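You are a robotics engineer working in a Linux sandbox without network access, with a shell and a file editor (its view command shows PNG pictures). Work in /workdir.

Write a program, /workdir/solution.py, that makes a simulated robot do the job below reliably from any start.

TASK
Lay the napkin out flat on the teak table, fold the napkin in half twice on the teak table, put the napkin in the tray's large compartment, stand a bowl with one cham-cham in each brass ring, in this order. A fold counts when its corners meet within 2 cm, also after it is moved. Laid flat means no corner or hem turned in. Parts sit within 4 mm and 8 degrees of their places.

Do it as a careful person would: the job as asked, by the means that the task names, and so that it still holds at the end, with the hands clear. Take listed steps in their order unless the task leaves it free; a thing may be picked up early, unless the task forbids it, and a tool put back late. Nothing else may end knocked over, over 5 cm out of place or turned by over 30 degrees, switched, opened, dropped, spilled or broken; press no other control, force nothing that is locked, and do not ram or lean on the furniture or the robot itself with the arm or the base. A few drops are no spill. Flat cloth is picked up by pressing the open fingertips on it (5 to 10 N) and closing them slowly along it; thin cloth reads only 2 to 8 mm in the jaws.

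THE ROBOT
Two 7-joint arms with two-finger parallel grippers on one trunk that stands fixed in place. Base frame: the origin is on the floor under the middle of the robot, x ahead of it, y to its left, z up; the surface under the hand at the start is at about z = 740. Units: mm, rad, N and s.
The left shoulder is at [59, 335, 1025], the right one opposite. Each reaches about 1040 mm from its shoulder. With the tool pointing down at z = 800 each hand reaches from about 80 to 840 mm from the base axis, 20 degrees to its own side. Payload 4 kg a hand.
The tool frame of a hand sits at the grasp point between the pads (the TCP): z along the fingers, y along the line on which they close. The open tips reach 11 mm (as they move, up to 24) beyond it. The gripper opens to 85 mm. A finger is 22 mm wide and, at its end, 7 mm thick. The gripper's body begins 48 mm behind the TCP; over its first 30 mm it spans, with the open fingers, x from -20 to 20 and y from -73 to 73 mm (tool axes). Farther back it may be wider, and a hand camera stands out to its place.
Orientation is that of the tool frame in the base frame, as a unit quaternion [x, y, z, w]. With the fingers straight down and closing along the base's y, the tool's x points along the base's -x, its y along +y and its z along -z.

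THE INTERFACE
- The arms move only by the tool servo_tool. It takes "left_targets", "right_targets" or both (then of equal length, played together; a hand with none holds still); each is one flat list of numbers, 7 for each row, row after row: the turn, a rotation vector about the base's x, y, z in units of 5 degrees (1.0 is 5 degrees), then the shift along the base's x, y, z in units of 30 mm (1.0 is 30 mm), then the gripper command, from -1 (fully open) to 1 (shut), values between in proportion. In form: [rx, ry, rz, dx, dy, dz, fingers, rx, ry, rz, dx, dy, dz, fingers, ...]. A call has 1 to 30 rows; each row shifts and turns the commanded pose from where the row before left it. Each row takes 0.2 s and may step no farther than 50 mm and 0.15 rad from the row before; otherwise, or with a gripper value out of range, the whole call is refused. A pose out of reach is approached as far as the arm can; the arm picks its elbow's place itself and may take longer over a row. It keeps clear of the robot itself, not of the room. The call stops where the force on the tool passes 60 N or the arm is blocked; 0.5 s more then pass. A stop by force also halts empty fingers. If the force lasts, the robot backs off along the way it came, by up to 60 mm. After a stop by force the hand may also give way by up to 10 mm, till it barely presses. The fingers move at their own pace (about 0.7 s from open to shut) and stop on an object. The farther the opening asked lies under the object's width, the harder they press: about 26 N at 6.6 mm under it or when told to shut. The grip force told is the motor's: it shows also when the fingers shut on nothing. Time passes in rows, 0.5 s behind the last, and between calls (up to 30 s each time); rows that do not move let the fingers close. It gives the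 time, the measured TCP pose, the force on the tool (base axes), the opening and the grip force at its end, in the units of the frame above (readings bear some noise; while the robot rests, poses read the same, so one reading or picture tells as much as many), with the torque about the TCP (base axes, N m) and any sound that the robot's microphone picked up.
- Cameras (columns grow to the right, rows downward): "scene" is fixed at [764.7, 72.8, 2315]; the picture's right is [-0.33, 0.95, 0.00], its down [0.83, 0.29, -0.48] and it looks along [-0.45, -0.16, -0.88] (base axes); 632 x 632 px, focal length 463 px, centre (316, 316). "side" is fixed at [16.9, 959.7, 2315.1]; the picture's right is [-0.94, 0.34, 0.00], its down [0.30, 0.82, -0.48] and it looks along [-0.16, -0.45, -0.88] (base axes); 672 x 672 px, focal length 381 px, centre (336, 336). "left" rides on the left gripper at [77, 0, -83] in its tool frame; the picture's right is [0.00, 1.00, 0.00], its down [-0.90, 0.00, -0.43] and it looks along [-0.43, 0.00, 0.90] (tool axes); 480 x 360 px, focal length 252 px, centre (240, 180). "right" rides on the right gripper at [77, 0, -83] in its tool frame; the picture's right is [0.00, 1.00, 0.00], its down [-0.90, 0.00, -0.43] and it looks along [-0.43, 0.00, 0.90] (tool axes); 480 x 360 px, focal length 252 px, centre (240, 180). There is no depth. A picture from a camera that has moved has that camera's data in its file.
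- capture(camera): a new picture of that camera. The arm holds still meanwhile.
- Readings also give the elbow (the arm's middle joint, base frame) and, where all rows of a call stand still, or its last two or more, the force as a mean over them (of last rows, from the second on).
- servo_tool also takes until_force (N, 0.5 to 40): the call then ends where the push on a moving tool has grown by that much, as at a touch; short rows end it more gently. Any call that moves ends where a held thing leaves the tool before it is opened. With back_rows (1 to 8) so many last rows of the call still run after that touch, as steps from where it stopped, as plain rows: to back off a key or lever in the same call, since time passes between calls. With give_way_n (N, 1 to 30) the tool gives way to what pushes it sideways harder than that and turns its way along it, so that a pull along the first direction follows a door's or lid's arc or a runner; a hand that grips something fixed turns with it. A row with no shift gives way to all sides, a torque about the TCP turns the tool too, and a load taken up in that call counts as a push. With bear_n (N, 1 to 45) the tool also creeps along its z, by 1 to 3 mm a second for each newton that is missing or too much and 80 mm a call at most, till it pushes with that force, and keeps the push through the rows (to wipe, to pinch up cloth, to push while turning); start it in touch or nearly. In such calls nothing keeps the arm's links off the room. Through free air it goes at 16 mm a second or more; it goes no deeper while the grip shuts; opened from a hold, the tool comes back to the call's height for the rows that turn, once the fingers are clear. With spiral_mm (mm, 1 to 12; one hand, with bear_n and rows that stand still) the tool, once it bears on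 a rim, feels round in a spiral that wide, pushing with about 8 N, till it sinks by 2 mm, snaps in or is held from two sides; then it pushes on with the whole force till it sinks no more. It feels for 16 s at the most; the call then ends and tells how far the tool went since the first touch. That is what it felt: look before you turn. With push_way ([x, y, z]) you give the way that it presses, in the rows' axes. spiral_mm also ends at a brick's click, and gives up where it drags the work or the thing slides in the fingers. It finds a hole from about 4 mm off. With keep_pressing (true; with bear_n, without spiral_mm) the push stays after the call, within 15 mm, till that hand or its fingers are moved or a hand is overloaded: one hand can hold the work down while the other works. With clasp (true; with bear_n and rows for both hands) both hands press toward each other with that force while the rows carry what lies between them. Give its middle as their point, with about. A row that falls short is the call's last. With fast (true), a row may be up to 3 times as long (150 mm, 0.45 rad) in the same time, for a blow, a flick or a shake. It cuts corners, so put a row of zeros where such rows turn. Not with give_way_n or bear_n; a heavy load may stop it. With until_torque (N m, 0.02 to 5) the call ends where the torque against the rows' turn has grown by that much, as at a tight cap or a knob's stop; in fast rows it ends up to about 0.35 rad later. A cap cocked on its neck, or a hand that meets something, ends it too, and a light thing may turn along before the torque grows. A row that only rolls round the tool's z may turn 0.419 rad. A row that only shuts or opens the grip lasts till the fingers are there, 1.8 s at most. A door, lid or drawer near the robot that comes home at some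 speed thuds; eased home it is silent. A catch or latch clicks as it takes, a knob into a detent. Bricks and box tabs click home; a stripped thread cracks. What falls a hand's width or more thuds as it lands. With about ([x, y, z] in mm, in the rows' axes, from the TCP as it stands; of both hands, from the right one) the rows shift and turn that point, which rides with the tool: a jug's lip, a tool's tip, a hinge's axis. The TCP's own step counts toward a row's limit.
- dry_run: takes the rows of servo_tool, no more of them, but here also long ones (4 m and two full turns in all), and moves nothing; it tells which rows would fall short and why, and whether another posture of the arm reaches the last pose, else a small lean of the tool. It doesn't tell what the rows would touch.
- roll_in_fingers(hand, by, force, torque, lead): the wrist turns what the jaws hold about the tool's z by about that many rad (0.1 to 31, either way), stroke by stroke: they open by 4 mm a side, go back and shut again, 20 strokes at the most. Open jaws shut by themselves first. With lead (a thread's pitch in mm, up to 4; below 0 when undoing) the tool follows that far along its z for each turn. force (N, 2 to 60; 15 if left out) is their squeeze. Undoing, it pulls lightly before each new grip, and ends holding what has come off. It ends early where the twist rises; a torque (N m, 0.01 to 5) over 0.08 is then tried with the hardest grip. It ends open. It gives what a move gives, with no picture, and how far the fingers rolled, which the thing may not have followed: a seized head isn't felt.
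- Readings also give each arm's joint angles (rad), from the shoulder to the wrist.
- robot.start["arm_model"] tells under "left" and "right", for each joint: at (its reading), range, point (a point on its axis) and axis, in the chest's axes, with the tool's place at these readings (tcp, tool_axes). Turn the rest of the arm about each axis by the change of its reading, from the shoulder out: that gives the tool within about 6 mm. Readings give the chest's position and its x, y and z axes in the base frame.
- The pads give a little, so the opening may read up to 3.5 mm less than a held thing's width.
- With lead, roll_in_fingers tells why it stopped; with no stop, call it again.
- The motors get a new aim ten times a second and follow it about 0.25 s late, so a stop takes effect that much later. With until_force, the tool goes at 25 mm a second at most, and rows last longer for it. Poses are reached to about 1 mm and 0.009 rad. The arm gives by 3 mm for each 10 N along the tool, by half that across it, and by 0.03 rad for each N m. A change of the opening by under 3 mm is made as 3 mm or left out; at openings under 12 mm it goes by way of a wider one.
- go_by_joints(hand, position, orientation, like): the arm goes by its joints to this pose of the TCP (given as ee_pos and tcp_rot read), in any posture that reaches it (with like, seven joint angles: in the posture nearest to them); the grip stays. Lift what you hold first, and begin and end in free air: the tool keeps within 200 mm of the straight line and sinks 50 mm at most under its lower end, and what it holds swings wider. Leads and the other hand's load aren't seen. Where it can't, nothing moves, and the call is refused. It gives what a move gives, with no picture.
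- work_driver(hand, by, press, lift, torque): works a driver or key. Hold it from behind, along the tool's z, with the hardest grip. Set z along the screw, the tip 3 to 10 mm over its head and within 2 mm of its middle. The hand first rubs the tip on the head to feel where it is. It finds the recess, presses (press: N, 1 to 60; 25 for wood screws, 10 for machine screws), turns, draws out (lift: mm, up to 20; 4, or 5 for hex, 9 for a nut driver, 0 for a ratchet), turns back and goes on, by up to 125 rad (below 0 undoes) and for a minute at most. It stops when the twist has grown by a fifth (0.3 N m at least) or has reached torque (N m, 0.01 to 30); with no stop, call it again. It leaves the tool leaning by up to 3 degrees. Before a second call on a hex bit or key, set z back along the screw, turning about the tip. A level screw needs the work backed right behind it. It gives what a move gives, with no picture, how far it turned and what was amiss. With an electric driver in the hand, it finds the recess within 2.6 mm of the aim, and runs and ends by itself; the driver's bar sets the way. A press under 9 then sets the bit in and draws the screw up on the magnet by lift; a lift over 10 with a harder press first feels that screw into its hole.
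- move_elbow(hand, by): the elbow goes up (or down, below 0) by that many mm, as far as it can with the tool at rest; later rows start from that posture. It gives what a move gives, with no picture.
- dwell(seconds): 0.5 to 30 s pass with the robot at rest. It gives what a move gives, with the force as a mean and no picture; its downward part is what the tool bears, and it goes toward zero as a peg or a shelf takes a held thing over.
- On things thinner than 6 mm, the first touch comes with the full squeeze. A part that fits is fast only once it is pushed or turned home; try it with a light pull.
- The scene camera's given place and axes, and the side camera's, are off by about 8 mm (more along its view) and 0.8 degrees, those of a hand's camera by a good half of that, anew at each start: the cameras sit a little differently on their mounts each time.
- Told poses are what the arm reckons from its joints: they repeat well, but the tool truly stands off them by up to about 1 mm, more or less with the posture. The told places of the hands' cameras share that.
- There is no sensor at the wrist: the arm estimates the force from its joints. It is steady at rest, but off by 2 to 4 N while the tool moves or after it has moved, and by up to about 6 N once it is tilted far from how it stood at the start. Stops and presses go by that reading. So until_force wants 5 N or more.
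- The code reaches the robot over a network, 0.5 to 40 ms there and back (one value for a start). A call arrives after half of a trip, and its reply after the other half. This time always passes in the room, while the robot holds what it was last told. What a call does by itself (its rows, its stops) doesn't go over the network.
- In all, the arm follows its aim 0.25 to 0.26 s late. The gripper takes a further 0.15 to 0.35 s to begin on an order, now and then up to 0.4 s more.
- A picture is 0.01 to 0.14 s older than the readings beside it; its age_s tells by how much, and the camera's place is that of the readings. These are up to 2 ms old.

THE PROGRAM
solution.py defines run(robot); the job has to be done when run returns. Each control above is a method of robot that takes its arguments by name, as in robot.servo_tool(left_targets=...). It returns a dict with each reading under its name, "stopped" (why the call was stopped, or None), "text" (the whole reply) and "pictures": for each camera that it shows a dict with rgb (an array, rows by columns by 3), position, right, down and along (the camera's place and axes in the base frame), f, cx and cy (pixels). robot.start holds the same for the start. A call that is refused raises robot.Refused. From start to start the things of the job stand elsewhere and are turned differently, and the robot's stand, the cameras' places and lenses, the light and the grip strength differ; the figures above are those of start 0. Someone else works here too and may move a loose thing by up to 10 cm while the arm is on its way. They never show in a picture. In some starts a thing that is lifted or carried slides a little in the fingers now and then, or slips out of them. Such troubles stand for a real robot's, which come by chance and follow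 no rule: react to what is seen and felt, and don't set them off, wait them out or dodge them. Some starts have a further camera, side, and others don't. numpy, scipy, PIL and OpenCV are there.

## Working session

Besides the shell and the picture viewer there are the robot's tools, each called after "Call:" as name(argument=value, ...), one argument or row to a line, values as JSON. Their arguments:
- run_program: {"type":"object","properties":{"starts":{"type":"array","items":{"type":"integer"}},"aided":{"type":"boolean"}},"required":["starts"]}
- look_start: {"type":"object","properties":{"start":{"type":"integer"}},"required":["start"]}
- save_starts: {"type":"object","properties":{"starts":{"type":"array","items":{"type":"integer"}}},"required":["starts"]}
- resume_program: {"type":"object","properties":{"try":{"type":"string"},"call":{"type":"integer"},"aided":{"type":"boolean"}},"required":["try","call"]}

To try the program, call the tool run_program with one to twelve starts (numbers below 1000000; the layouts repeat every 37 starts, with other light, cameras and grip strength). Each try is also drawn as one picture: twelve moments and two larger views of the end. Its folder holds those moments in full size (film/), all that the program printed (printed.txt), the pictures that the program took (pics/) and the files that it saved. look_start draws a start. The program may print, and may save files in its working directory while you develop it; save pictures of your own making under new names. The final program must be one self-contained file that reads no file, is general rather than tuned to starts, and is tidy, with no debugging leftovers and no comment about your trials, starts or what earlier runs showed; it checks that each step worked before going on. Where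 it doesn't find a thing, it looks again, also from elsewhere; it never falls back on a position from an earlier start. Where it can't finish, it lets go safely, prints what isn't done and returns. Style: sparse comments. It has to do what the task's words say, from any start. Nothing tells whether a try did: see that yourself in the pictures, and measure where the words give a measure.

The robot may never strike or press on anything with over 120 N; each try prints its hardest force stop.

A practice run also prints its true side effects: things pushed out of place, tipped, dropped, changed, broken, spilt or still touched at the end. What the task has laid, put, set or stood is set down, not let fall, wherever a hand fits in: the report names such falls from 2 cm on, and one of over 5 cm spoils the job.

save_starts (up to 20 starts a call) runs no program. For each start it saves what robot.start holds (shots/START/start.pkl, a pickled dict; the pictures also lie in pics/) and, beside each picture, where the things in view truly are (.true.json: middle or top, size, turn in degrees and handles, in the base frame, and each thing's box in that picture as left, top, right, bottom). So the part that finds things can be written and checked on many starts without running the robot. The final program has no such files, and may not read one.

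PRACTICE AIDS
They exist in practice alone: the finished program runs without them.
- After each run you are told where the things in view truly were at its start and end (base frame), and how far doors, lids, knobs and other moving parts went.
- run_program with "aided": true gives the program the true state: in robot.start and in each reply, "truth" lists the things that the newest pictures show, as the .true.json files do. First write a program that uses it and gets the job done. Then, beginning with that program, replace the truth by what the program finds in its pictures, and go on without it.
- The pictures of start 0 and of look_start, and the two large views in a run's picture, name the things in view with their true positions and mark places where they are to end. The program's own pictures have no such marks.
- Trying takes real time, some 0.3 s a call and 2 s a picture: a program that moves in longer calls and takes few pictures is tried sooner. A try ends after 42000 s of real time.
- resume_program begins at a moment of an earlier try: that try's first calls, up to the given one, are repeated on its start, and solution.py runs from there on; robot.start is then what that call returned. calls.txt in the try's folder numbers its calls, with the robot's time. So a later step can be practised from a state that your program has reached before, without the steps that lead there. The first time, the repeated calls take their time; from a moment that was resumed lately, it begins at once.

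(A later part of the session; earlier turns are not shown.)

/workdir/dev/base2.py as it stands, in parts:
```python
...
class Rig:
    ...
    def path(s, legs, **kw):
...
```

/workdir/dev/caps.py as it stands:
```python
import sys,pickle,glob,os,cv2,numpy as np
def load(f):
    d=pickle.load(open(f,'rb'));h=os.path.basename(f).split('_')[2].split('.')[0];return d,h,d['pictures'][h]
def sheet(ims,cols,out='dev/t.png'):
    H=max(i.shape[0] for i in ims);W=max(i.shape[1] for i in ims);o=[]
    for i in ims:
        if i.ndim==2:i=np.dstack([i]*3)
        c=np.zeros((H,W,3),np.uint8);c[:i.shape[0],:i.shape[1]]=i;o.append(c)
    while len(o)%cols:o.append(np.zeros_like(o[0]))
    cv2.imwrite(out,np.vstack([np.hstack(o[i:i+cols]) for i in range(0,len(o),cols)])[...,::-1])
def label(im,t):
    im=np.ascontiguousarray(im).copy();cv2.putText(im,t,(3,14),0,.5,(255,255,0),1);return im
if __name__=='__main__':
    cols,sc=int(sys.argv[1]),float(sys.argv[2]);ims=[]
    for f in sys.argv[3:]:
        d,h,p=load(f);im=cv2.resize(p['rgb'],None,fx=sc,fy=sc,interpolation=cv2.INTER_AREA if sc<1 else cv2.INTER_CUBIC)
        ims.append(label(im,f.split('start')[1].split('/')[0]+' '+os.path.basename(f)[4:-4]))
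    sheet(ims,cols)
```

Call:
run_program(
  starts=[0,12,13,22,7,11],
  aided=true,
)

```text
start 0: the program ran to its end; ended at 343 s after 199 calls; force stops 0; side effects: none; picture: runs/018_start0/film.png
truly, at the start (base frame, mm): napkin middle [503.0, -54.0, 763.0], its own corners [[580.0, -128.0, 741.0], [569.0, -22.0, 741.0], [517.0, 51.0, 741.0], [397.0, -136.0, 741.0]], 28% lying open; teak table top [633.0, -42.0, 740.0], turned 90.0 degrees; tray's large compartment top [584.0, -350.0, 744.0], turned 90.0 degrees; steel katori bowl middle [538.0, 360.0, 754.0], turned -87.0 degrees; coconut cham-cham middle [681.0, 274.0, 755.0], turned 168.0 degrees; steel katori bowl middle [400.0, 163.0, 754.0], turned -167.0 degrees; coconut cham-cham middle [670.0, 220.0, 755.0], turned 168.0 degrees; teal tray middle [533.0, -350.0, 749.0], turned -90.0 degrees; sweets plate middle [675.0, 247.0, 748.0], turned 78.0 degrees; large brass crown middle [555.0, 555.0, 747.0], turned -90.0 degrees; chrome bezel middle [665.0, 522.0, 743.0], turned -90.0 degrees
truly, at the end (base frame, mm): napkin middle [619.0, -49.0, 745.0], its own corners [[698.0, -176.0, 754.0], [664.0, 66.0, 748.0], [690.0, 112.0, 741.0], [519.0, -12.0, 753.0]], 40% lying open; teak table top [633.0, -42.0, 740.0], turned 90.0 degrees; tray's large compartment top [584.0, -350.0, 744.0], turned 90.0 degrees; steel katori bowl middle [538.0, 360.0, 754.0], turned -87.0 degrees; coconut cham-cham middle [681.0, 274.0, 755.0], turned 168.0 degrees; steel katori bowl middle [400.0, 163.0, 754.0], turned -167.0 degrees; coconut cham-cham middle [670.0, 220.0, 755.0], turned 168.0 degrees; sweets plate middle [675.0, 247.0, 748.0], turned 78.0 degrees; teal tray middle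 [533.0, -350.0, 749.0], turned -90.0 degrees; chrome bezel middle [665.0, 522.0, 743.0], turned -90.0 degrees
Trying again: the pinch missed the cloth
Trying again: stopped in row 3 (right hand): the held thing left the tool; the commanded pose is now the measured one
EXC Trouble('the napkin does not lie flat')

start 12: the program ran to its end; ended at 374 s after 206 calls; force stops 0; side effects: none; picture: runs/018_start12/film.png
truly, at the start (base frame, mm): napkin middle [480.0, -114.0, 764.0], its own corners [[577.0, -136.0, 741.0], [578.0, -47.0, 741.0], [461.0, -14.0, 741.0], [393.0, -220.0, 741.0]], 27% lying open; teak table top [583.0, -92.0, 740.0], turned 90.0 degrees; tray's large compartment top [534.0, -400.0, 744.0], turned 90.0 degrees; steel katori bowl middle [325.0, 313.0, 754.0], turned -145.0 degrees; coconut cham-cham middle [592.0, 118.0, 755.0], turned -164.0 degrees; steel katori bowl middle [423.0, 110.0, 754.0], turned -120.0 degrees; coconut cham-cham middle [607.0, 65.0, 755.0], turned -164.0 degrees; sweets plate middle [600.0, 91.0, 748.0], turned 106.0 degrees; teal tray middle [483.0, -400.0, 749.0], turned -90.0 degrees; chrome bezel middle [615.0, 472.0, 743.0], turned -90.0 degrees; large brass crown middle [505.0, 505.0, 747.0], turned -90.0 degrees; stove knob middle [705.0, 475.0, 751.0], turned -55.0 degrees
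truly, at the end (base frame, mm): napkin middle [475.0, -136.0, 743.0], its own corners [[613.0, -297.0, 750.0], [640.0, 7.0, 741.0], [328.0, 29.0, 741.0], [355.0, -261.0, 741.0]], 90% lying open; teak table top [583.0, -92.0, 740.0], turned 90.0 degrees; tray's large compartment top [537.0, -402.0, 744.0], turned 90.0 degrees; steel katori bowl middle [325.0, 313.0, 754.0], turned -145.0 degrees; coconut cham-cham middle [595.0, 156.0, 755.0], turned -166.0 degrees; steel katori bowl middle [423.0, 110.0, 754.0], turned -120.0 degrees; coconut cham-cham middle [608.0, 102.0, 755.0], turned -166.0 degrees; teal tray middle [486.0, -402.0, 749.0], turned -90.0 degrees; sweets plate middle [601.0, 129.0, 748.0], turned 104.0 degrees
Trying again: the pinch missed the cloth
EXC Trouble('the napkin does not lie flat')

start 13: the program ran to its end; ended at 360 s after 184 calls; force stops 0; side effects: none; picture: runs/018_start13/film.png
truly, at the start (base frame, mm): napkin middle [624.0, 314.0, 763.0], its own corners [[704.0, 241.0, 741.0], [688.0, 343.0, 740.0], [637.0, 405.0, 741.0], [510.0, 240.0, 741.0]], 30% lying open; teak table top [683.0, 308.0, 740.0], turned 90.0 degrees; tray's large compartment top [634.0, 0.0, 744.0], turned 90.0 degrees; steel katori bowl middle [487.0, 676.0, 754.0], turned 100.0 degrees; coconut cham-cham middle [716.0, 561.0, 755.0], turned -155.0 degrees; steel katori bowl middle [477.0, 558.0, 754.0], turned 179.0 degrees; coconut cham-cham middle [739.0, 511.0, 755.0], turned -155.0 degrees; teal tray middle [583.0, 0.0, 749.0], turned -90.0 degrees
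truly, at the end (base frame, mm): napkin middle [604.0, 286.0, 751.0], its own corners [[624.0, 235.0, 753.0], [559.0, 282.0, 751.0], [524.0, 192.0, 741.0], [703.0, 277.0, 768.0]], 36% lying open; teak table top [683.0, 308.0, 740.0], turned 90.0 degrees; tray's large compartment top [634.0, 0.0, 744.0], turned 90.0 degrees; steel katori bowl middle [487.0, 676.0, 754.0], turned 100.0 degrees; coconut cham-cham middle [716.0, 561.0, 755.0], turned -155.0 degrees; steel katori bowl middle [477.0, 558.0, 754.0], turned 179.0 degrees; coconut cham-cham middle [739.0, 511.0, 755.0], turned -155.0 degrees; sweets plate middle [727.0, 536.0, 748.0], turned 115.0 degrees; teal tray middle [583.0, 0.0, 749.0], turned -90.0 degrees
EXC Trouble('the napkin does not lie flat')

start 22: the program ran to its end; ended at 151 s after 79 calls; force stops 0; side effects: none; picture: runs/018_start22/film.png
truly, at the start (base frame, mm): napkin middle [686.0, -104.0, 767.0], its own corners [[774.0, -157.0, 741.0], [722.0, -62.0, 740.0], [677.0, -6.0, 741.0], [586.0, -186.0, 748.0]], 24% lying open; teak table top [733.0, -142.0, 740.0], turned 90.0 degrees; tray's large compartment top [684.0, -450.0, 744.0], turned 90.0 degrees; steel katori bowl middle [515.0, 267.0, 754.0], turned -65.0 degrees; coconut cham-cham middle [675.0, 169.0, 755.0], turned -162.0 degrees; steel katori bowl middle [504.0, 80.0, 754.0], turned 83.0 degrees; coconut cham-cham middle [692.0, 117.0, 755.0], turned -162.0 degrees; teal tray middle [633.0, -450.0, 749.0], turned -90.0 degrees; sweets plate middle [684.0, 143.0, 748.0], turned 108.0 degrees
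truly, at the end (base frame, mm): napkin middle [509.0, -165.0, 759.0], its own corners [[569.0, -101.0, 741.0], [474.0, -182.0, 740.0], [447.0, -259.0, 741.0], [505.0, -233.0, 745.0]], 20% lying open; teak table top [733.0, -142.0, 740.0], turned 90.0 degrees; tray's large compartment top [684.0, -450.0, 744.0], turned 90.0 degrees; steel katori bowl middle [515.0, 267.0, 754.0], turned -65.0 degrees; coconut cham-cham middle [675.0, 169.0, 755.0], turned -162.0 degrees; steel katori bowl middle [504.0, 80.0, 754.0], turned 83.0 degrees; coconut cham-cham middle [692.0, 117.0, 755.0], turned -162.0 degrees; sweets plate middle [684.0, 143.0, 748.0], turned 108.0 degrees; teal tray middle [633.0, -450.0, 749.0], turned -90.0 degrees
Trying again: stopped in row 20 (right hand): the held thing left the tool; the commanded pose is now the measured one
EXC Trouble('the napkin is not in view')

start 7: the program ran to its end; ended at 83 s after 62 calls; force stops 0; side effects: none; picture: runs/018_start7/film.png
truly, at the start (base frame, mm): napkin middle [377.0, -29.0, 766.0], its own corners [[459.0, -96.0, 741.0], [426.0, 4.0, 741.0], [397.0, 89.0, 746.0], [271.0, -101.0, 741.0]], 27% lying open; teak table top [483.0, 8.0, 740.0], turned 90.0 degrees; tray's large compartment top [434.0, -300.0, 744.0], turned 90.0 degrees; steel katori bowl middle [255.0, 422.0, 754.0], turned -137.0 degrees; coconut cham-cham middle [427.0, 290.0, 755.0], turned 157.0 degrees; steel katori bowl middle [242.0, 170.0, 754.0], turned 152.0 degrees; coconut cham-cham middle [405.0, 239.0, 755.0], turned 157.0 degrees; sweets plate middle [416.0, 265.0, 748.0], turned 67.0 degrees; teal tray middle [383.0, -300.0, 749.0], turned -90.0 degrees; chrome bezel middle [515.0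, 572.0, 743.0], turned -90.0 degrees; large brass crown middle [405.0, 605.0, 747.0], turned -90.0 degrees; stove knob middle [605.0, 575.0, 751.0], turned -55.0 degrees
truly, at the end (base frame, mm): napkin middle [377.0, -29.0, 766.0], its own corners [[459.0, -96.0, 741.0], [426.0, 4.0, 741.0], [397.0, 89.0, 746.0], [271.0, -101.0, 741.0]], 27% lying open; teak table top [483.0, 8.0, 740.0], turned 90.0 degrees; tray's large compartment top [434.0, -300.0, 744.0], turned 90.0 degrees; steel katori bowl middle [258.0, 422.0, 754.0], turned -140.0 degrees; coconut cham-cham middle [260.0, 423.0, 754.0], turned 153.0 degrees; steel katori bowl middle [242.0, 170.0, 754.0], turned 152.0 degrees; coconut cham-cham middle [245.0, 170.0, 754.0], turned 163.0 degrees; sweets plate middle [416.0, 265.0, 748.0], turned 67.0 degrees; large brass crown middle [405.0, 605.0, 747.0], turned -90.0 degrees; chrome bezel middle [515.0, 572.0, 743.0], turned -90.0 degrees; burner body middle [405.0, 725.0, 754.0], turned -90.0 degrees; stove knob middle [605.0, 575.0, 751.0], turned -55.0 degrees; blue spill dish middle [552.0, 700.0, 747.0], turned -90.0 degrees; table stove middle [485.0, 910.0, 775.0], turned -90.0 degrees
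EXC Trouble('stopped in row 1 (right hand): the held thing left the tool; the commanded pose is now the measured one')

start 11: the program ran to its end; ended at 87 s after 65 calls; force stops 0; side effects: none; picture: runs/018_start11/film.png
truly, at the start (base frame, mm): napkin middle [628.0, -113.0, 765.0], its own corners [[734.0, -132.0, 741.0], [714.0, -39.0, 741.0], [588.0, -21.0, 742.0], [547.0, -219.0, 741.0]], 29% lying open; teak table top [683.0, -92.0, 740.0], turned 90.0 degrees; tray's large compartment top [634.0, -400.0, 744.0], turned 90.0 degrees; steel katori bowl middle [517.0, 344.0, 754.0], turned -40.0 degrees; coconut cham-cham middle [727.0, 206.0, 755.0], turned -154.0 degrees; steel katori bowl middle [482.0, 144.0, 754.0], turned -150.0 degrees; coconut cham-cham middle [751.0, 156.0, 755.0], turned -154.0 degrees; teal tray middle [583.0, -400.0, 749.0], turned -90.0 degrees; sweets plate middle [739.0, 181.0, 748.0], turned 116.0 degrees; large brass crown middle [605.0, 505.0, 747.0], turned -90.0 degrees; chrome bezel middle [715.0, 472.0, 743.0], turned -90.0 degrees
truly, at the end (base frame, mm): napkin middle [628.0, -113.0, 765.0], its own corners [[734.0, -132.0, 741.0], [714.0, -39.0, 741.0], [588.0, -21.0, 742.0], [547.0, -219.0, 741.0]], 29% lying open; teak table top [683.0, -92.0, 740.0], turned 90.0 degrees; tray's large compartment top [634.0, -400.0, 744.0], turned 90.0 degrees; steel katori bowl middle [451.0, -4.0, 754.0], turned -37.0 degrees; coconut cham-cham middle [484.0, 143.0, 754.0], turned -156.0 degrees; steel katori bowl middle [482.0, 144.0, 754.0], turned -150.0 degrees; coconut cham-cham middle [442.0, 11.0, 756.0], turned -149.0 degrees; sweets plate middle [739.0, 181.0, 748.0], turned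 116.0 degrees; burner body middle [605.0, 625.0, 754.0], turned -90.0 degrees; teal tray middle [583.0, -400.0, 749.0], turned -90.0 degrees; large brass crown middle [605.0, 505.0, 747.0], turned -90.0 degrees
EXC Trouble('stopped in row 3 (right hand): the held thing left the tool; the commanded pose is now the measured one')
```

```bash
cd /workdir; cat > dev/cl.py <<'E'
import sys,glob,pickle,cv2,numpy as np
sys.path.insert(0,'/workdir/dev')
from caps import sheet,label
cols,size=int(sys.argv[1]),int(sys.argv[2]);ims=[]
for r in sys.argv[3:]:
    fs=sorted(glob.glob(r+'/cloth_*.pkl')) if not r.endswith('.pkl') else [r]
    row=[]
    for f in fs[:cols] if not r.endswith('.pkl') else fs:
        d=pickle.load(open(f,'rb'));im=d['rgb'].astype('f');im=np.ascontiguousarray((255*np.clip(im/np.percentile(im,99),0,1)**.8).astype('u1'))
        px=lambda p:tuple(int(round(v)) for v in (np.array(p[:2])-d['origin'])[::-1])
        for p,s,t in d['corners']:
            cv2.circle(im,px(p),4,(0,255,0) if s>.85 and t>.5 else (255,255,0),-1)
            cv2.putText(im,f'{s*100:.0f}/{t*100:.0f}',px(p+[-8,-25]),0,.55,(0,0,0),3);cv2.putText(im,f'{s*100:.0f}/{t*100:.0f}',px(p+[-8,-25]),0,.55,(255,255,255),1)
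        if d['truth']:
            for q in d['truth'][0]['own_corners']: cv2.circle(im,px(q),8,(255,0,255),2)
        im=im[40:-40,40:-40]
        row.append(label(cv2.resize(im,(size,size),interpolation=cv2.INTER_AREA),f.split('start')[1].split('/')[0]+' '+f[-6:-4]+' '+d['after']+(' %.2f'%d['truth'][0]['lies_open'] if d['truth'] else '')))
    ims+=row+([np.zeros((size,size,3),'u1')]*(cols-len(row)) if not r.endswith('.pkl') else [])
sheet(ims,cols)
E
python3 dev/cl.py 5 340 runs/018_start{0,12,13,22}; grep -h real runs/018_*/log.txt
```

```text
real 2801
real 250
real 3177
real 3248
real 1210
real 220
```

View /workdir/dev/t.png

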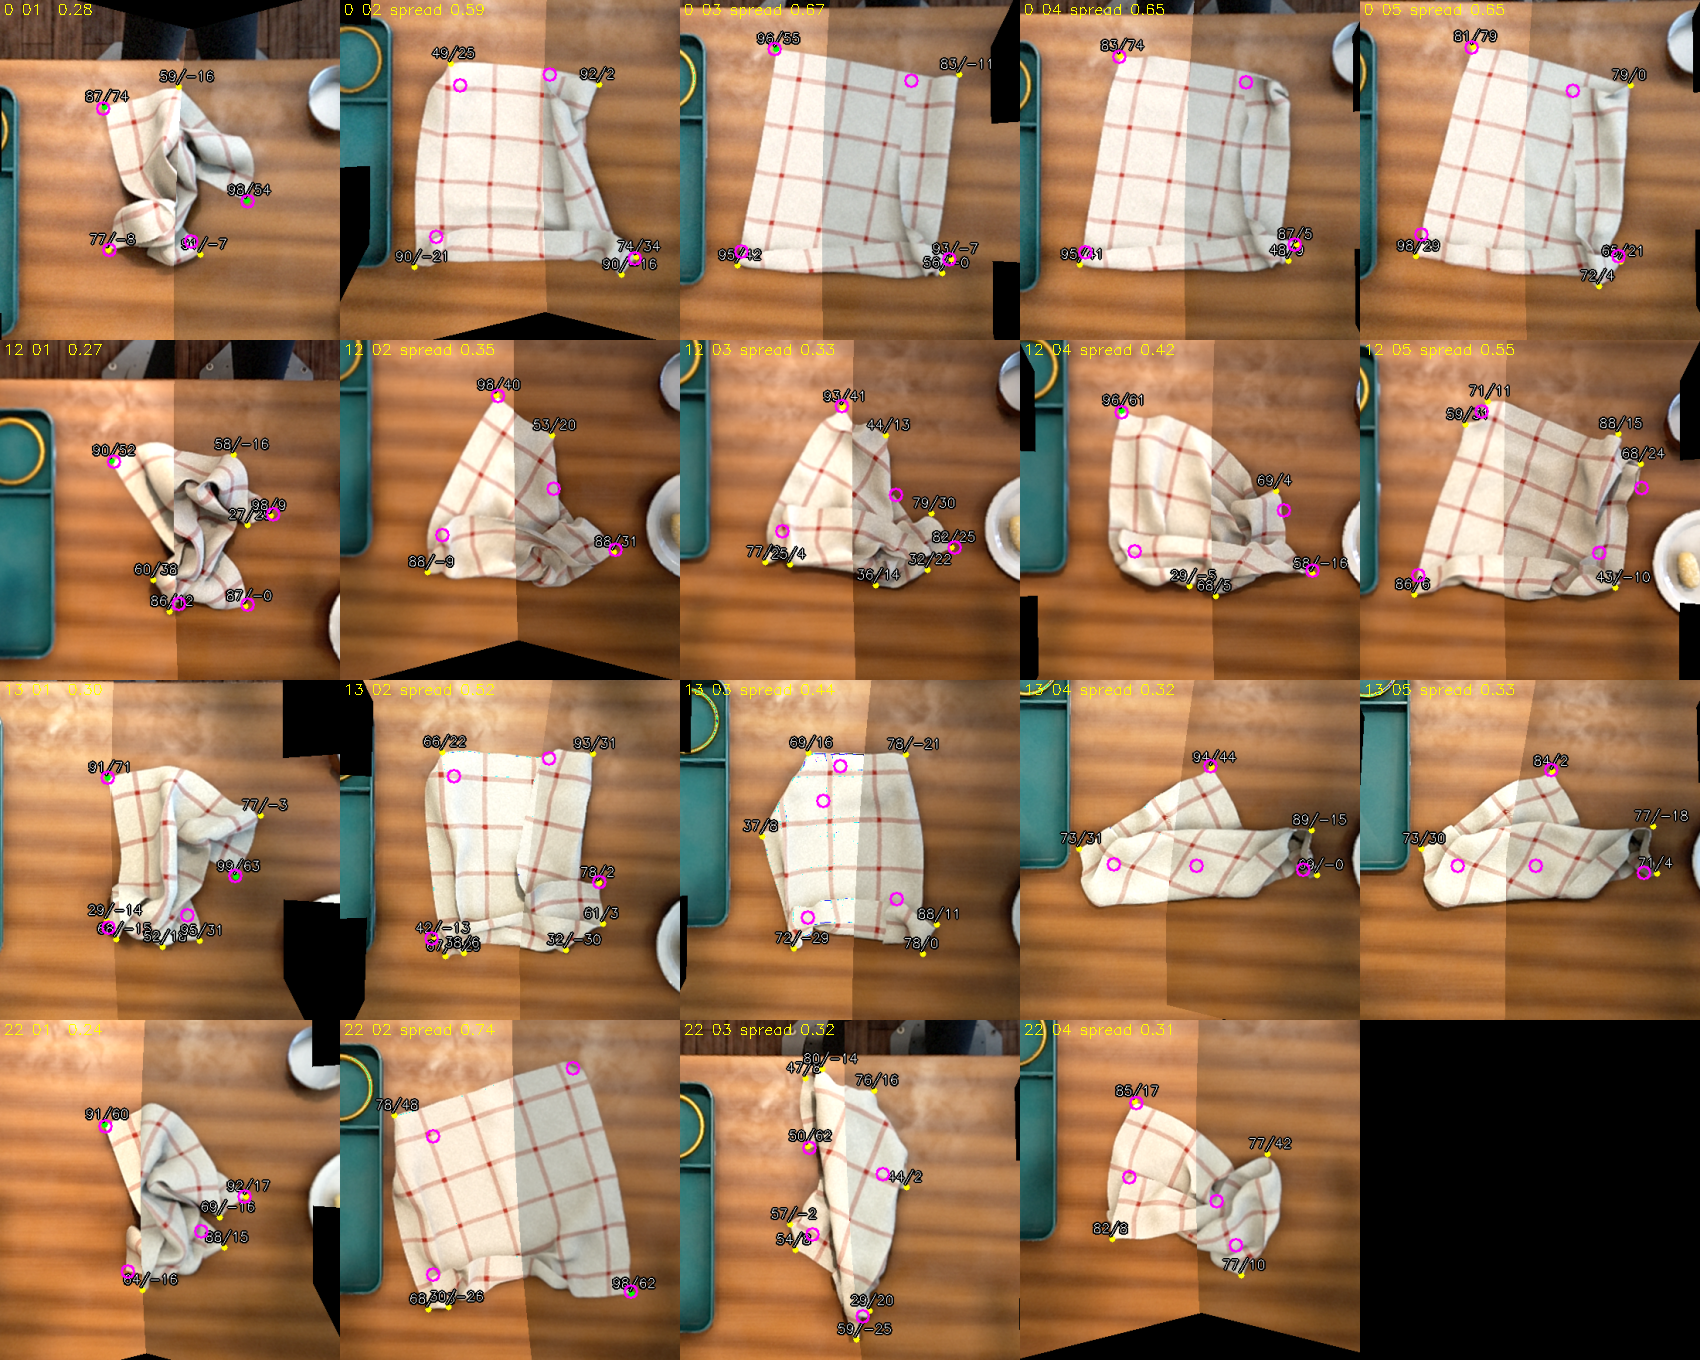

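```bash
cd /workdir; cat dev/e6.py | head -60; grep -c . runs/018_start0/log.txt; awk '/> spread/{n++} n==1' runs/018_start0/log.txt | cut -c1-230 | head -48
```

```text
def lay(g, drop):
    c = g.corners()[:, :2]; W = 46
    a, b = unit([.97, .23]), unit([-.27, .96])
    pr = c[3] + (W / 2 + 9) * a + 14 * b
    a2, b2 = unit([-.45, -.89]), unit([-.93, .35])
    pl = c[2] + (W / 2 + 9) * a2 + 14 * b2
    Rr = tool(ang(a) - 90)
    g.go(right=([*pr, 800], Rr, W), left=([pl[0], pl[1] + 200, 900], tool(-20), W))
    g.pinch({'right': (pr, Rr)}, W, 2)
    g.go(right=([pr[0], pr[1] - 30, 775], tool(-90)), left=([pl[0], pl[1] + 20, 830], tool(ang(a2) + 90 + 0)), step=30)
    g.look('left')
    d = g.corners()[2, :2] - c[2]
    g.pinch({'left': (pl + d, g.R['left'])}, W, 2)
    def two(x, z, w=None, hw=127, **k): return dict(left=([x, -65 + hw, z], tool(90), w), right=([x, -65 - hw, z], tool(-90), w), **k)
    g.path([dict(right=([450, -185, 900], tool(-90)), left=([450, 50, 900], tool(20)), step=30), two(560, 1080, hw=118)])
    for hw in range(123, 150, 4):
        rep = g.go(**two(560, 1080, hw=hw))
        if rep['right_ft_force'][1] - rep['left_ft_force'][1] > 5: break
    hw -= 1
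    g.path([two(700, 1070, hw=hw, step=30), two(700, 1045, hw=hw, n=2), two(610, 920, hw=hw, step=30), two(480, 800, hw=hw, step=30), two(425, 765 + drop, hw=hw, step=25)])
    g.look('left'); g.look('right')
    g.path([two(425, 765 + drop, 50, hw=hw, n=3), dict(n=2), two(425, 850, hw=hw, step=30)])
    g.look('left'); g.look('right')
def over(g, x=560):
    g.path([dict(left=([450, 300, 1000], tool(60), 85), right=([x, -65, 980], tool(0, -25), 85))])
    g.look('right')
def fold1(g, mode, W=46):
    c = g.corners()[:, :2]
    o = np.argsort(c[:, 0]); near, far = c[o[:2]], c[o[2:]]
    near = near[np.argsort(near[:, 1])]; far = far[np.argsort(far[:, 1])]
    a = unit(far.mean(0) - near.mean(0)); b = unit(near[1] - near[0])
    if mode == 'x': ia, ib, yl, yr = W / 2 + 9, 14, 90, -90
    if mode == 'y': ia, ib, yl, yr = 14, W / 2 + 9, 0, 0
    if mode == 'd': ia, ib, yl, yr = .707 * (W / 2 + 16), .707 * (W / 2 + 16), 45, -45
    S = {'right': (near[0] + ia * a + ib * b, tool(ang(a) + yr)), 'left': (near[1] + ia * a - ib * b, tool(ang(a) + yl))}
    g.path([{h: ([*p, 830], R, W) for h, (p, R) in S.items()}])
    g.pinch(S, W, 2)
    back = {'x': 42, 'y': 22, 'd': 35}[mode]
    E = {'right': far[0] - back * a + ib * b, 'left': far[1] - back * a - ib * b}
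    legs = [dict({h: ([*(S[h][0] + t * (E[h] - S[h][0])), 765 + z],) for h in H}, step=25) for t, z in [(.06, 35), (.25, 80), (.5, 105), (.75, 75), (.93, 35), (1, 15)]]
    g.path(legs)
    g.look('left'); g.look('right')
    g.path([dict({h: (None, None, 40) for h in H}, n=3), dict(n=2), dict({h: (g.p[h] + [0, 0, 80],) for h in H}, step=25)])
    g.look('left'); g.look('right')
def run(robot):
    g = Rig(robot); v = START // 37
    lay(g, [5, 15, 25, 5, 15, 25][v])
    over(g)
    if g.truth('napkin')[0]['lies_open'] > .9:
        fold1(g, 'xydxyd'[v])
        over(g, 600)
329
> spread
 > choose_pinches
 = ({'left': array([478.3,  32.9, 741.4, 115. ,   0. ,   0. ,  46. ]), 'right': array([417. , -97.8, 741.4, -31.8,   0. ,   0. ,  46. ])}, np.False_)
 > pinch {'left': array([478.3,  32.9, 741.4, 115. ,   0. ,   0. ,  46. ]), 'right': array([417. , -97.8, 741.4, -31.8,   0. ,   0. ,  46. ])}
  #7 servo 9.1 l [477.5  32.5 860.8] F[-0.3  0.1  1.3] w46.4/0.0 r [416.3 -97.9 862.2] F[ 0.7  0.4 -0.4] w46.0/0.0  
  #8 servo 10.4 l [477.6  33.2 787.9] F[-0.5 -0.6  1.3] w46.4/0.0 r [416.2 -97.9 789. ] F[-0.1 -0.3  1. ] w46.0/0.1  
  #9 servo 12.0 l [478.4  32.6 763. ] F[-1.4  1.2  7. ] w46.4/0.8 r [417.4 -97.1 763.1] F[-0.1 -0.5  5.7] w46.4/0.7  
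  #10 servo 20.9 l [477.6  33.  765.7] F[-0.5 -0.2  0.8] w2.4/2.9 r [416.6 -97.2 766. ] F[0.4 0.5 0.7] w2.0/3.0  
  #11 servo 22.0 l [477.8  33.  787.1] F[-0.6 -1.4 -1.1] w2.4/2.8 r [416.8 -97.5 787.3] F[ 0.3  0.1 -1.3] w2.0/2.8  
 #12 servo 24.7 l [ 354.6    4.3 1061.9] F[-0.1  0.7  0.1] w2.4/3.0 r [ 355.1 -140.2 1062.3] F[ 0.2  0.3 -1. ] w2.0/2.4  
 > stretch [356.  -68.5] 297.0
  #13 servo 25.4 l [ 355.3   -3.1 1062. ] F[-0.1  1.6 -0.3] w2.4/2.2 r [ 355.6 -133.4 1062.3] F[ 0.2 -1.3 -1.2] w2.0/2.9  
  #14 servo 26.1 l [ 355.4    1.  1061.8] F[ 0.1 -0.2 -0.4] w2.4/2.6 r [ 356.1 -137.5 1062.2] F[-0.5  1.   0.1] w2.0/2.9  
  #15 servo 26.8 l [ 355.7    5.  1061.5] F[-0.7 -0.6  0.2] w2.4/2.8 r [ 355.9 -140.9 1062. ] F[-0.9  1.2  0.7] w2.0/2.8  
  #16 servo 27.5 l [ 355.4    9.1 1061.4] F[ 0.  -1.6  0.7] w2.4/2.5 r [ 356.2 -145.4 1061.9] F[-0.5  1.2  0.5] w2.0/2.2  
  #17 servo 28.2 l [ 355.2   12.6 1061.5] F[-0.2 -2.   0.8] w2.4/2.6 r [ 356.1 -148.9 1062.1] F[-1.   1.6 -0.5] w2.0/2.7  
  #18 servo 28.9 l [ 355.3   17.1 1061.2] F[-0.6 -1.7  1.1] w2.4/2.7 r [ 355.8 -152.9 1061.9] F[-0.2  1.6 -0.8] w2.0/2.8  
  #19 servo 29.6 l [ 355.3   21.3 1061. ] F[-1.1 -1.3  1. ] w2.4/2.5 r [ 356.3 -157.2 1061.9] F[ 0.1  1.3 -0.4] w2.0/2.6  
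  #20 servo 30.3 l [ 355.1   24.8 1062.3] F[-0.2 -1.9  0.8] w2.4/2.7 r [ 356.1 -161.2 1061.9] F[-0.1  1.1 -1. ] w2.0/2.5  
  #21 servo 31.0 l [ 355.2   28.4 1061.9] F[-0.5 -2.2  0.6] w2.4/3.1 r [ 356.5 -165.6 1062. ] F[-0.7  1.5 -0.3] w2.0/2.6  
  #22 servo 31.7 l [ 355.    33.2 1061.3] F[-0.2 -2.4  0.6] w2.4/3.1 r [ 355.8 -169.1 1061.6] F[0.6 1.5 0.3] w2.0/2.6  
  #23 servo 32.4 l [ 355.7   36.  1061.4] F[-1.1 -4.3  0.3] w2.8/3.8 r [ 356.2 -172.7 1062.2] F[-0.2  3.3 -0.1] w2.4/3.8  
  #24 servo 33.1 l [ 354.8   39.4 1061.8] F[-0.3 -6.6  0.6] w2.8/3.8 r [ 355.8 -175.3 1062.6] F[ 1.   5.4 -0.5] w4.0/7.2  
 #25 servo 38.6 l [660.4  37.2 779.1] F[-1.3 -2.4  2.1] w2.4/3.3 r [ 661.1 -173.5  778.9] F[-0.9  2.3  1.1] w2.8/4.7  
 #26 servo 41.1 l [681.5  37.9 823.7] F[-0.5 -0.3 -0.6] w42.0/0.2 r [ 681.7 -174.6  823.9] F[ 0.4  0.3 -0.9] w42.0/0.0  
> survey
 #27 servo 41.8 l [681.1  38.5 861.3] F[-0.6 -0.3 -0.1] w41.6/0.0 r [ 681.6 -174.9  862.1] F[ 1.  -0.1 -0.9] w42.0/0.1  
 #28 servo 45.0 l [ 568.2  319.7 1144.4] F[-0.5 -2.   0.3] w85.2/0.1 r [ 569.  -403.6 1145.2] F[-0.9 -0.1  1. ] w85.2/0.1  
 #29 cap_004_left_survey.pkl
 #30 cap_005_right_survey.pkl
 #31 servo 47.5 l [475.4 107.8 983.5] F[0.7 0.  0.8] w84.8/0.1 r [ 475.8 -204.1  984.6] F[-0.2 -0.8  0.2] w85.2/0.1  
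 #32 cap_006_left_survey.pkl
 #33 cap_007_right_survey.pkl
= table [ 331. -525.  928.  441.] tray [ 380.5 -451.5  685.  -246. ] plate [671.5 249. ] bowls [400. 162.] [536.5 358.5] napkin [570.7 -92.8]
= TRUE {'teal tray': [[533.0, -350.0]], 'sweets plate': [[675.0, 247.0]], 'steel katori bowl': [[538.0, 360.0], [400.0, 163.0]]}
> look_at_napkin
= cloth [571.1 -93. ] area 0.616 True flat False quad [[422, -201], [690, -220], [687, 58], [444, -33]] [([432, -170], np.float64(0.49), 0.25), ([696, -216], np.float64(0.9), -0.21), ([706, 52], np.float64(0.9), -0.16), ([683, 70]
= TRUE [[461, -158, 741], [447, -42, 756], [685, 68, 741], [657, -189, 741]] 0.59 768.0 meet [118, 263, 259, 198, 318, 257]
```

```bash
cd /workdir; ls runs/009_start148 runs/009_start111 runs/007_start111 | tr '\n' ' '; python3 - <<'E'
import sys,glob;sys.path.insert(0,'dev')
from caps import *
ims=[]
for r in sorted(glob.glob('runs/00[79]_start*')):
    fs=sorted(glob.glob(r+'/cap*'))
    if not fs: continue
    d,h,p=load(fs[-1]);ims.append(label(cv2.resize(p['rgb'],None,fx=.7,fy=.7),r[5:]))
sheet(ims,5)
E
```

```text
runs/007_start111: calls.txt cap_000_left.pkl cap_001_left.pkl cap_002_right.pkl cap_003_scene.pkl cap_004_left.pkl cap_005_right.pkl cap_006_scene.pkl film film.png log.txt pics printed.txt solution.py  runs/009_start111: calls.txt cap_000_left.pkl film film.png log.txt pics printed.txt solution.py  runs/009_start148: calls.txt cap_000_left.pkl film film.png log.txt pics printed.txt solution.py 
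```

View /workdir/dev/t.png

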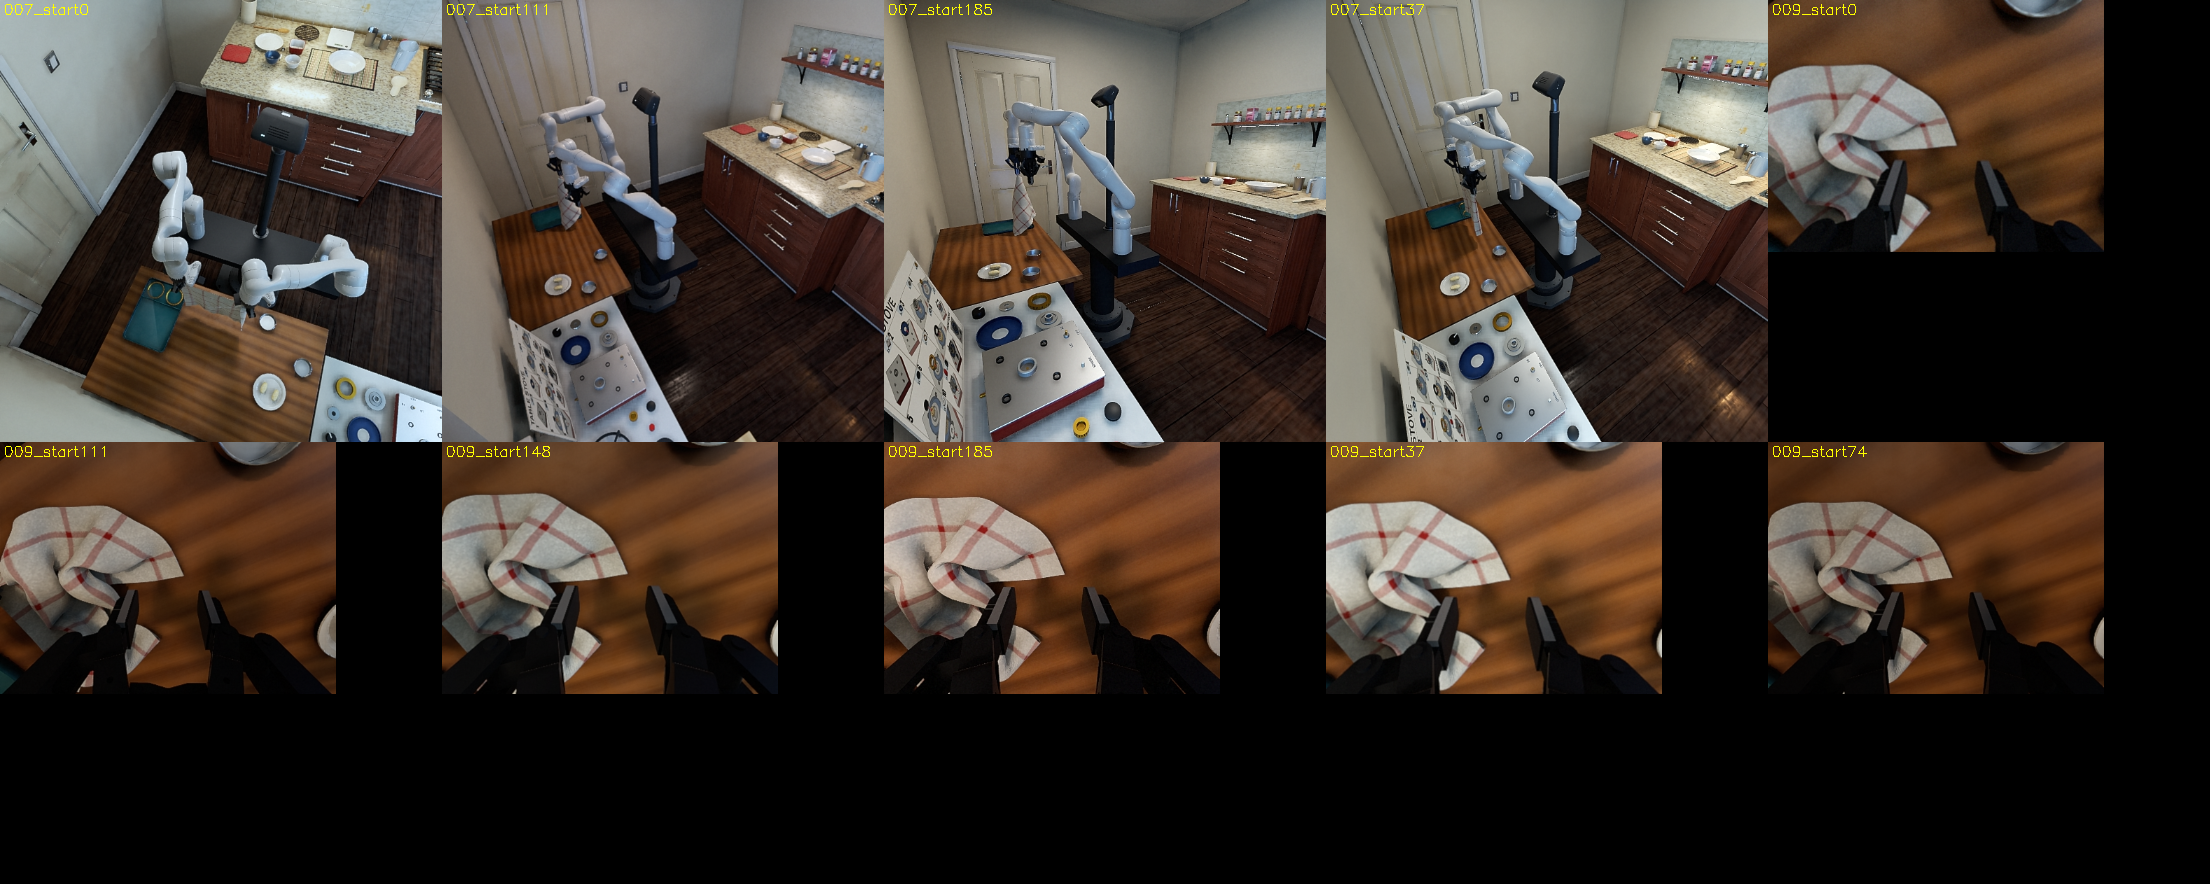

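```bash
cd /workdir && ls && ls dev runs && wc -l dev/p*.py dev/tail.py
```

```text
__pycache__
dev
pics
runs
shots
solution.py
start0
dev:
ba.pkl
ba.py
base0.py
base1.py
base2.py
caps.py
cl.py
e1.py
e10.py
e11.py
e2.py
e3.py
e4.py
e5.py
e6.py
e7.py
e8.py
e9.py
fc.py
keys0.py
m0.png
m20.png
mk.sh
mont.py
n.png
off
p1.py
p2.py
p3.py
p4.py
s1.py
t.png
t1.py
t2.py
t3.py
t4.py
t5.py
tail.py
tile.py
vt.py
x1.py

runs:
003_start0
004_start0
004_start37
006_start0
006_start111
006_start148
006_start185
006_start222
006_start259
006_start296
006_start333
006_start37
006_start370
006_start407
006_start74
007_start0
007_start111
007_start185
007_start37
008_start0
009_start0
009_start111
009_start148
009_start185
009_start37
009_start74
010_start148
011_start148
012_start148
013_start148
014_start148
015_start148
016_start1
016_start11
016_start13
016_start2
016_start21
016_start22
016_start23
016_start25
016_start3
016_start33
016_start7
016_start9
017_start23
017_start37
018_start0
018_start11
018_start12
018_start13
018_start22
018_start7
  348 dev/p1.py
  169 dev/p2.py
  322 dev/p3.py
  273 dev/p4.py
   67 dev/tail.py
 1179 total
```

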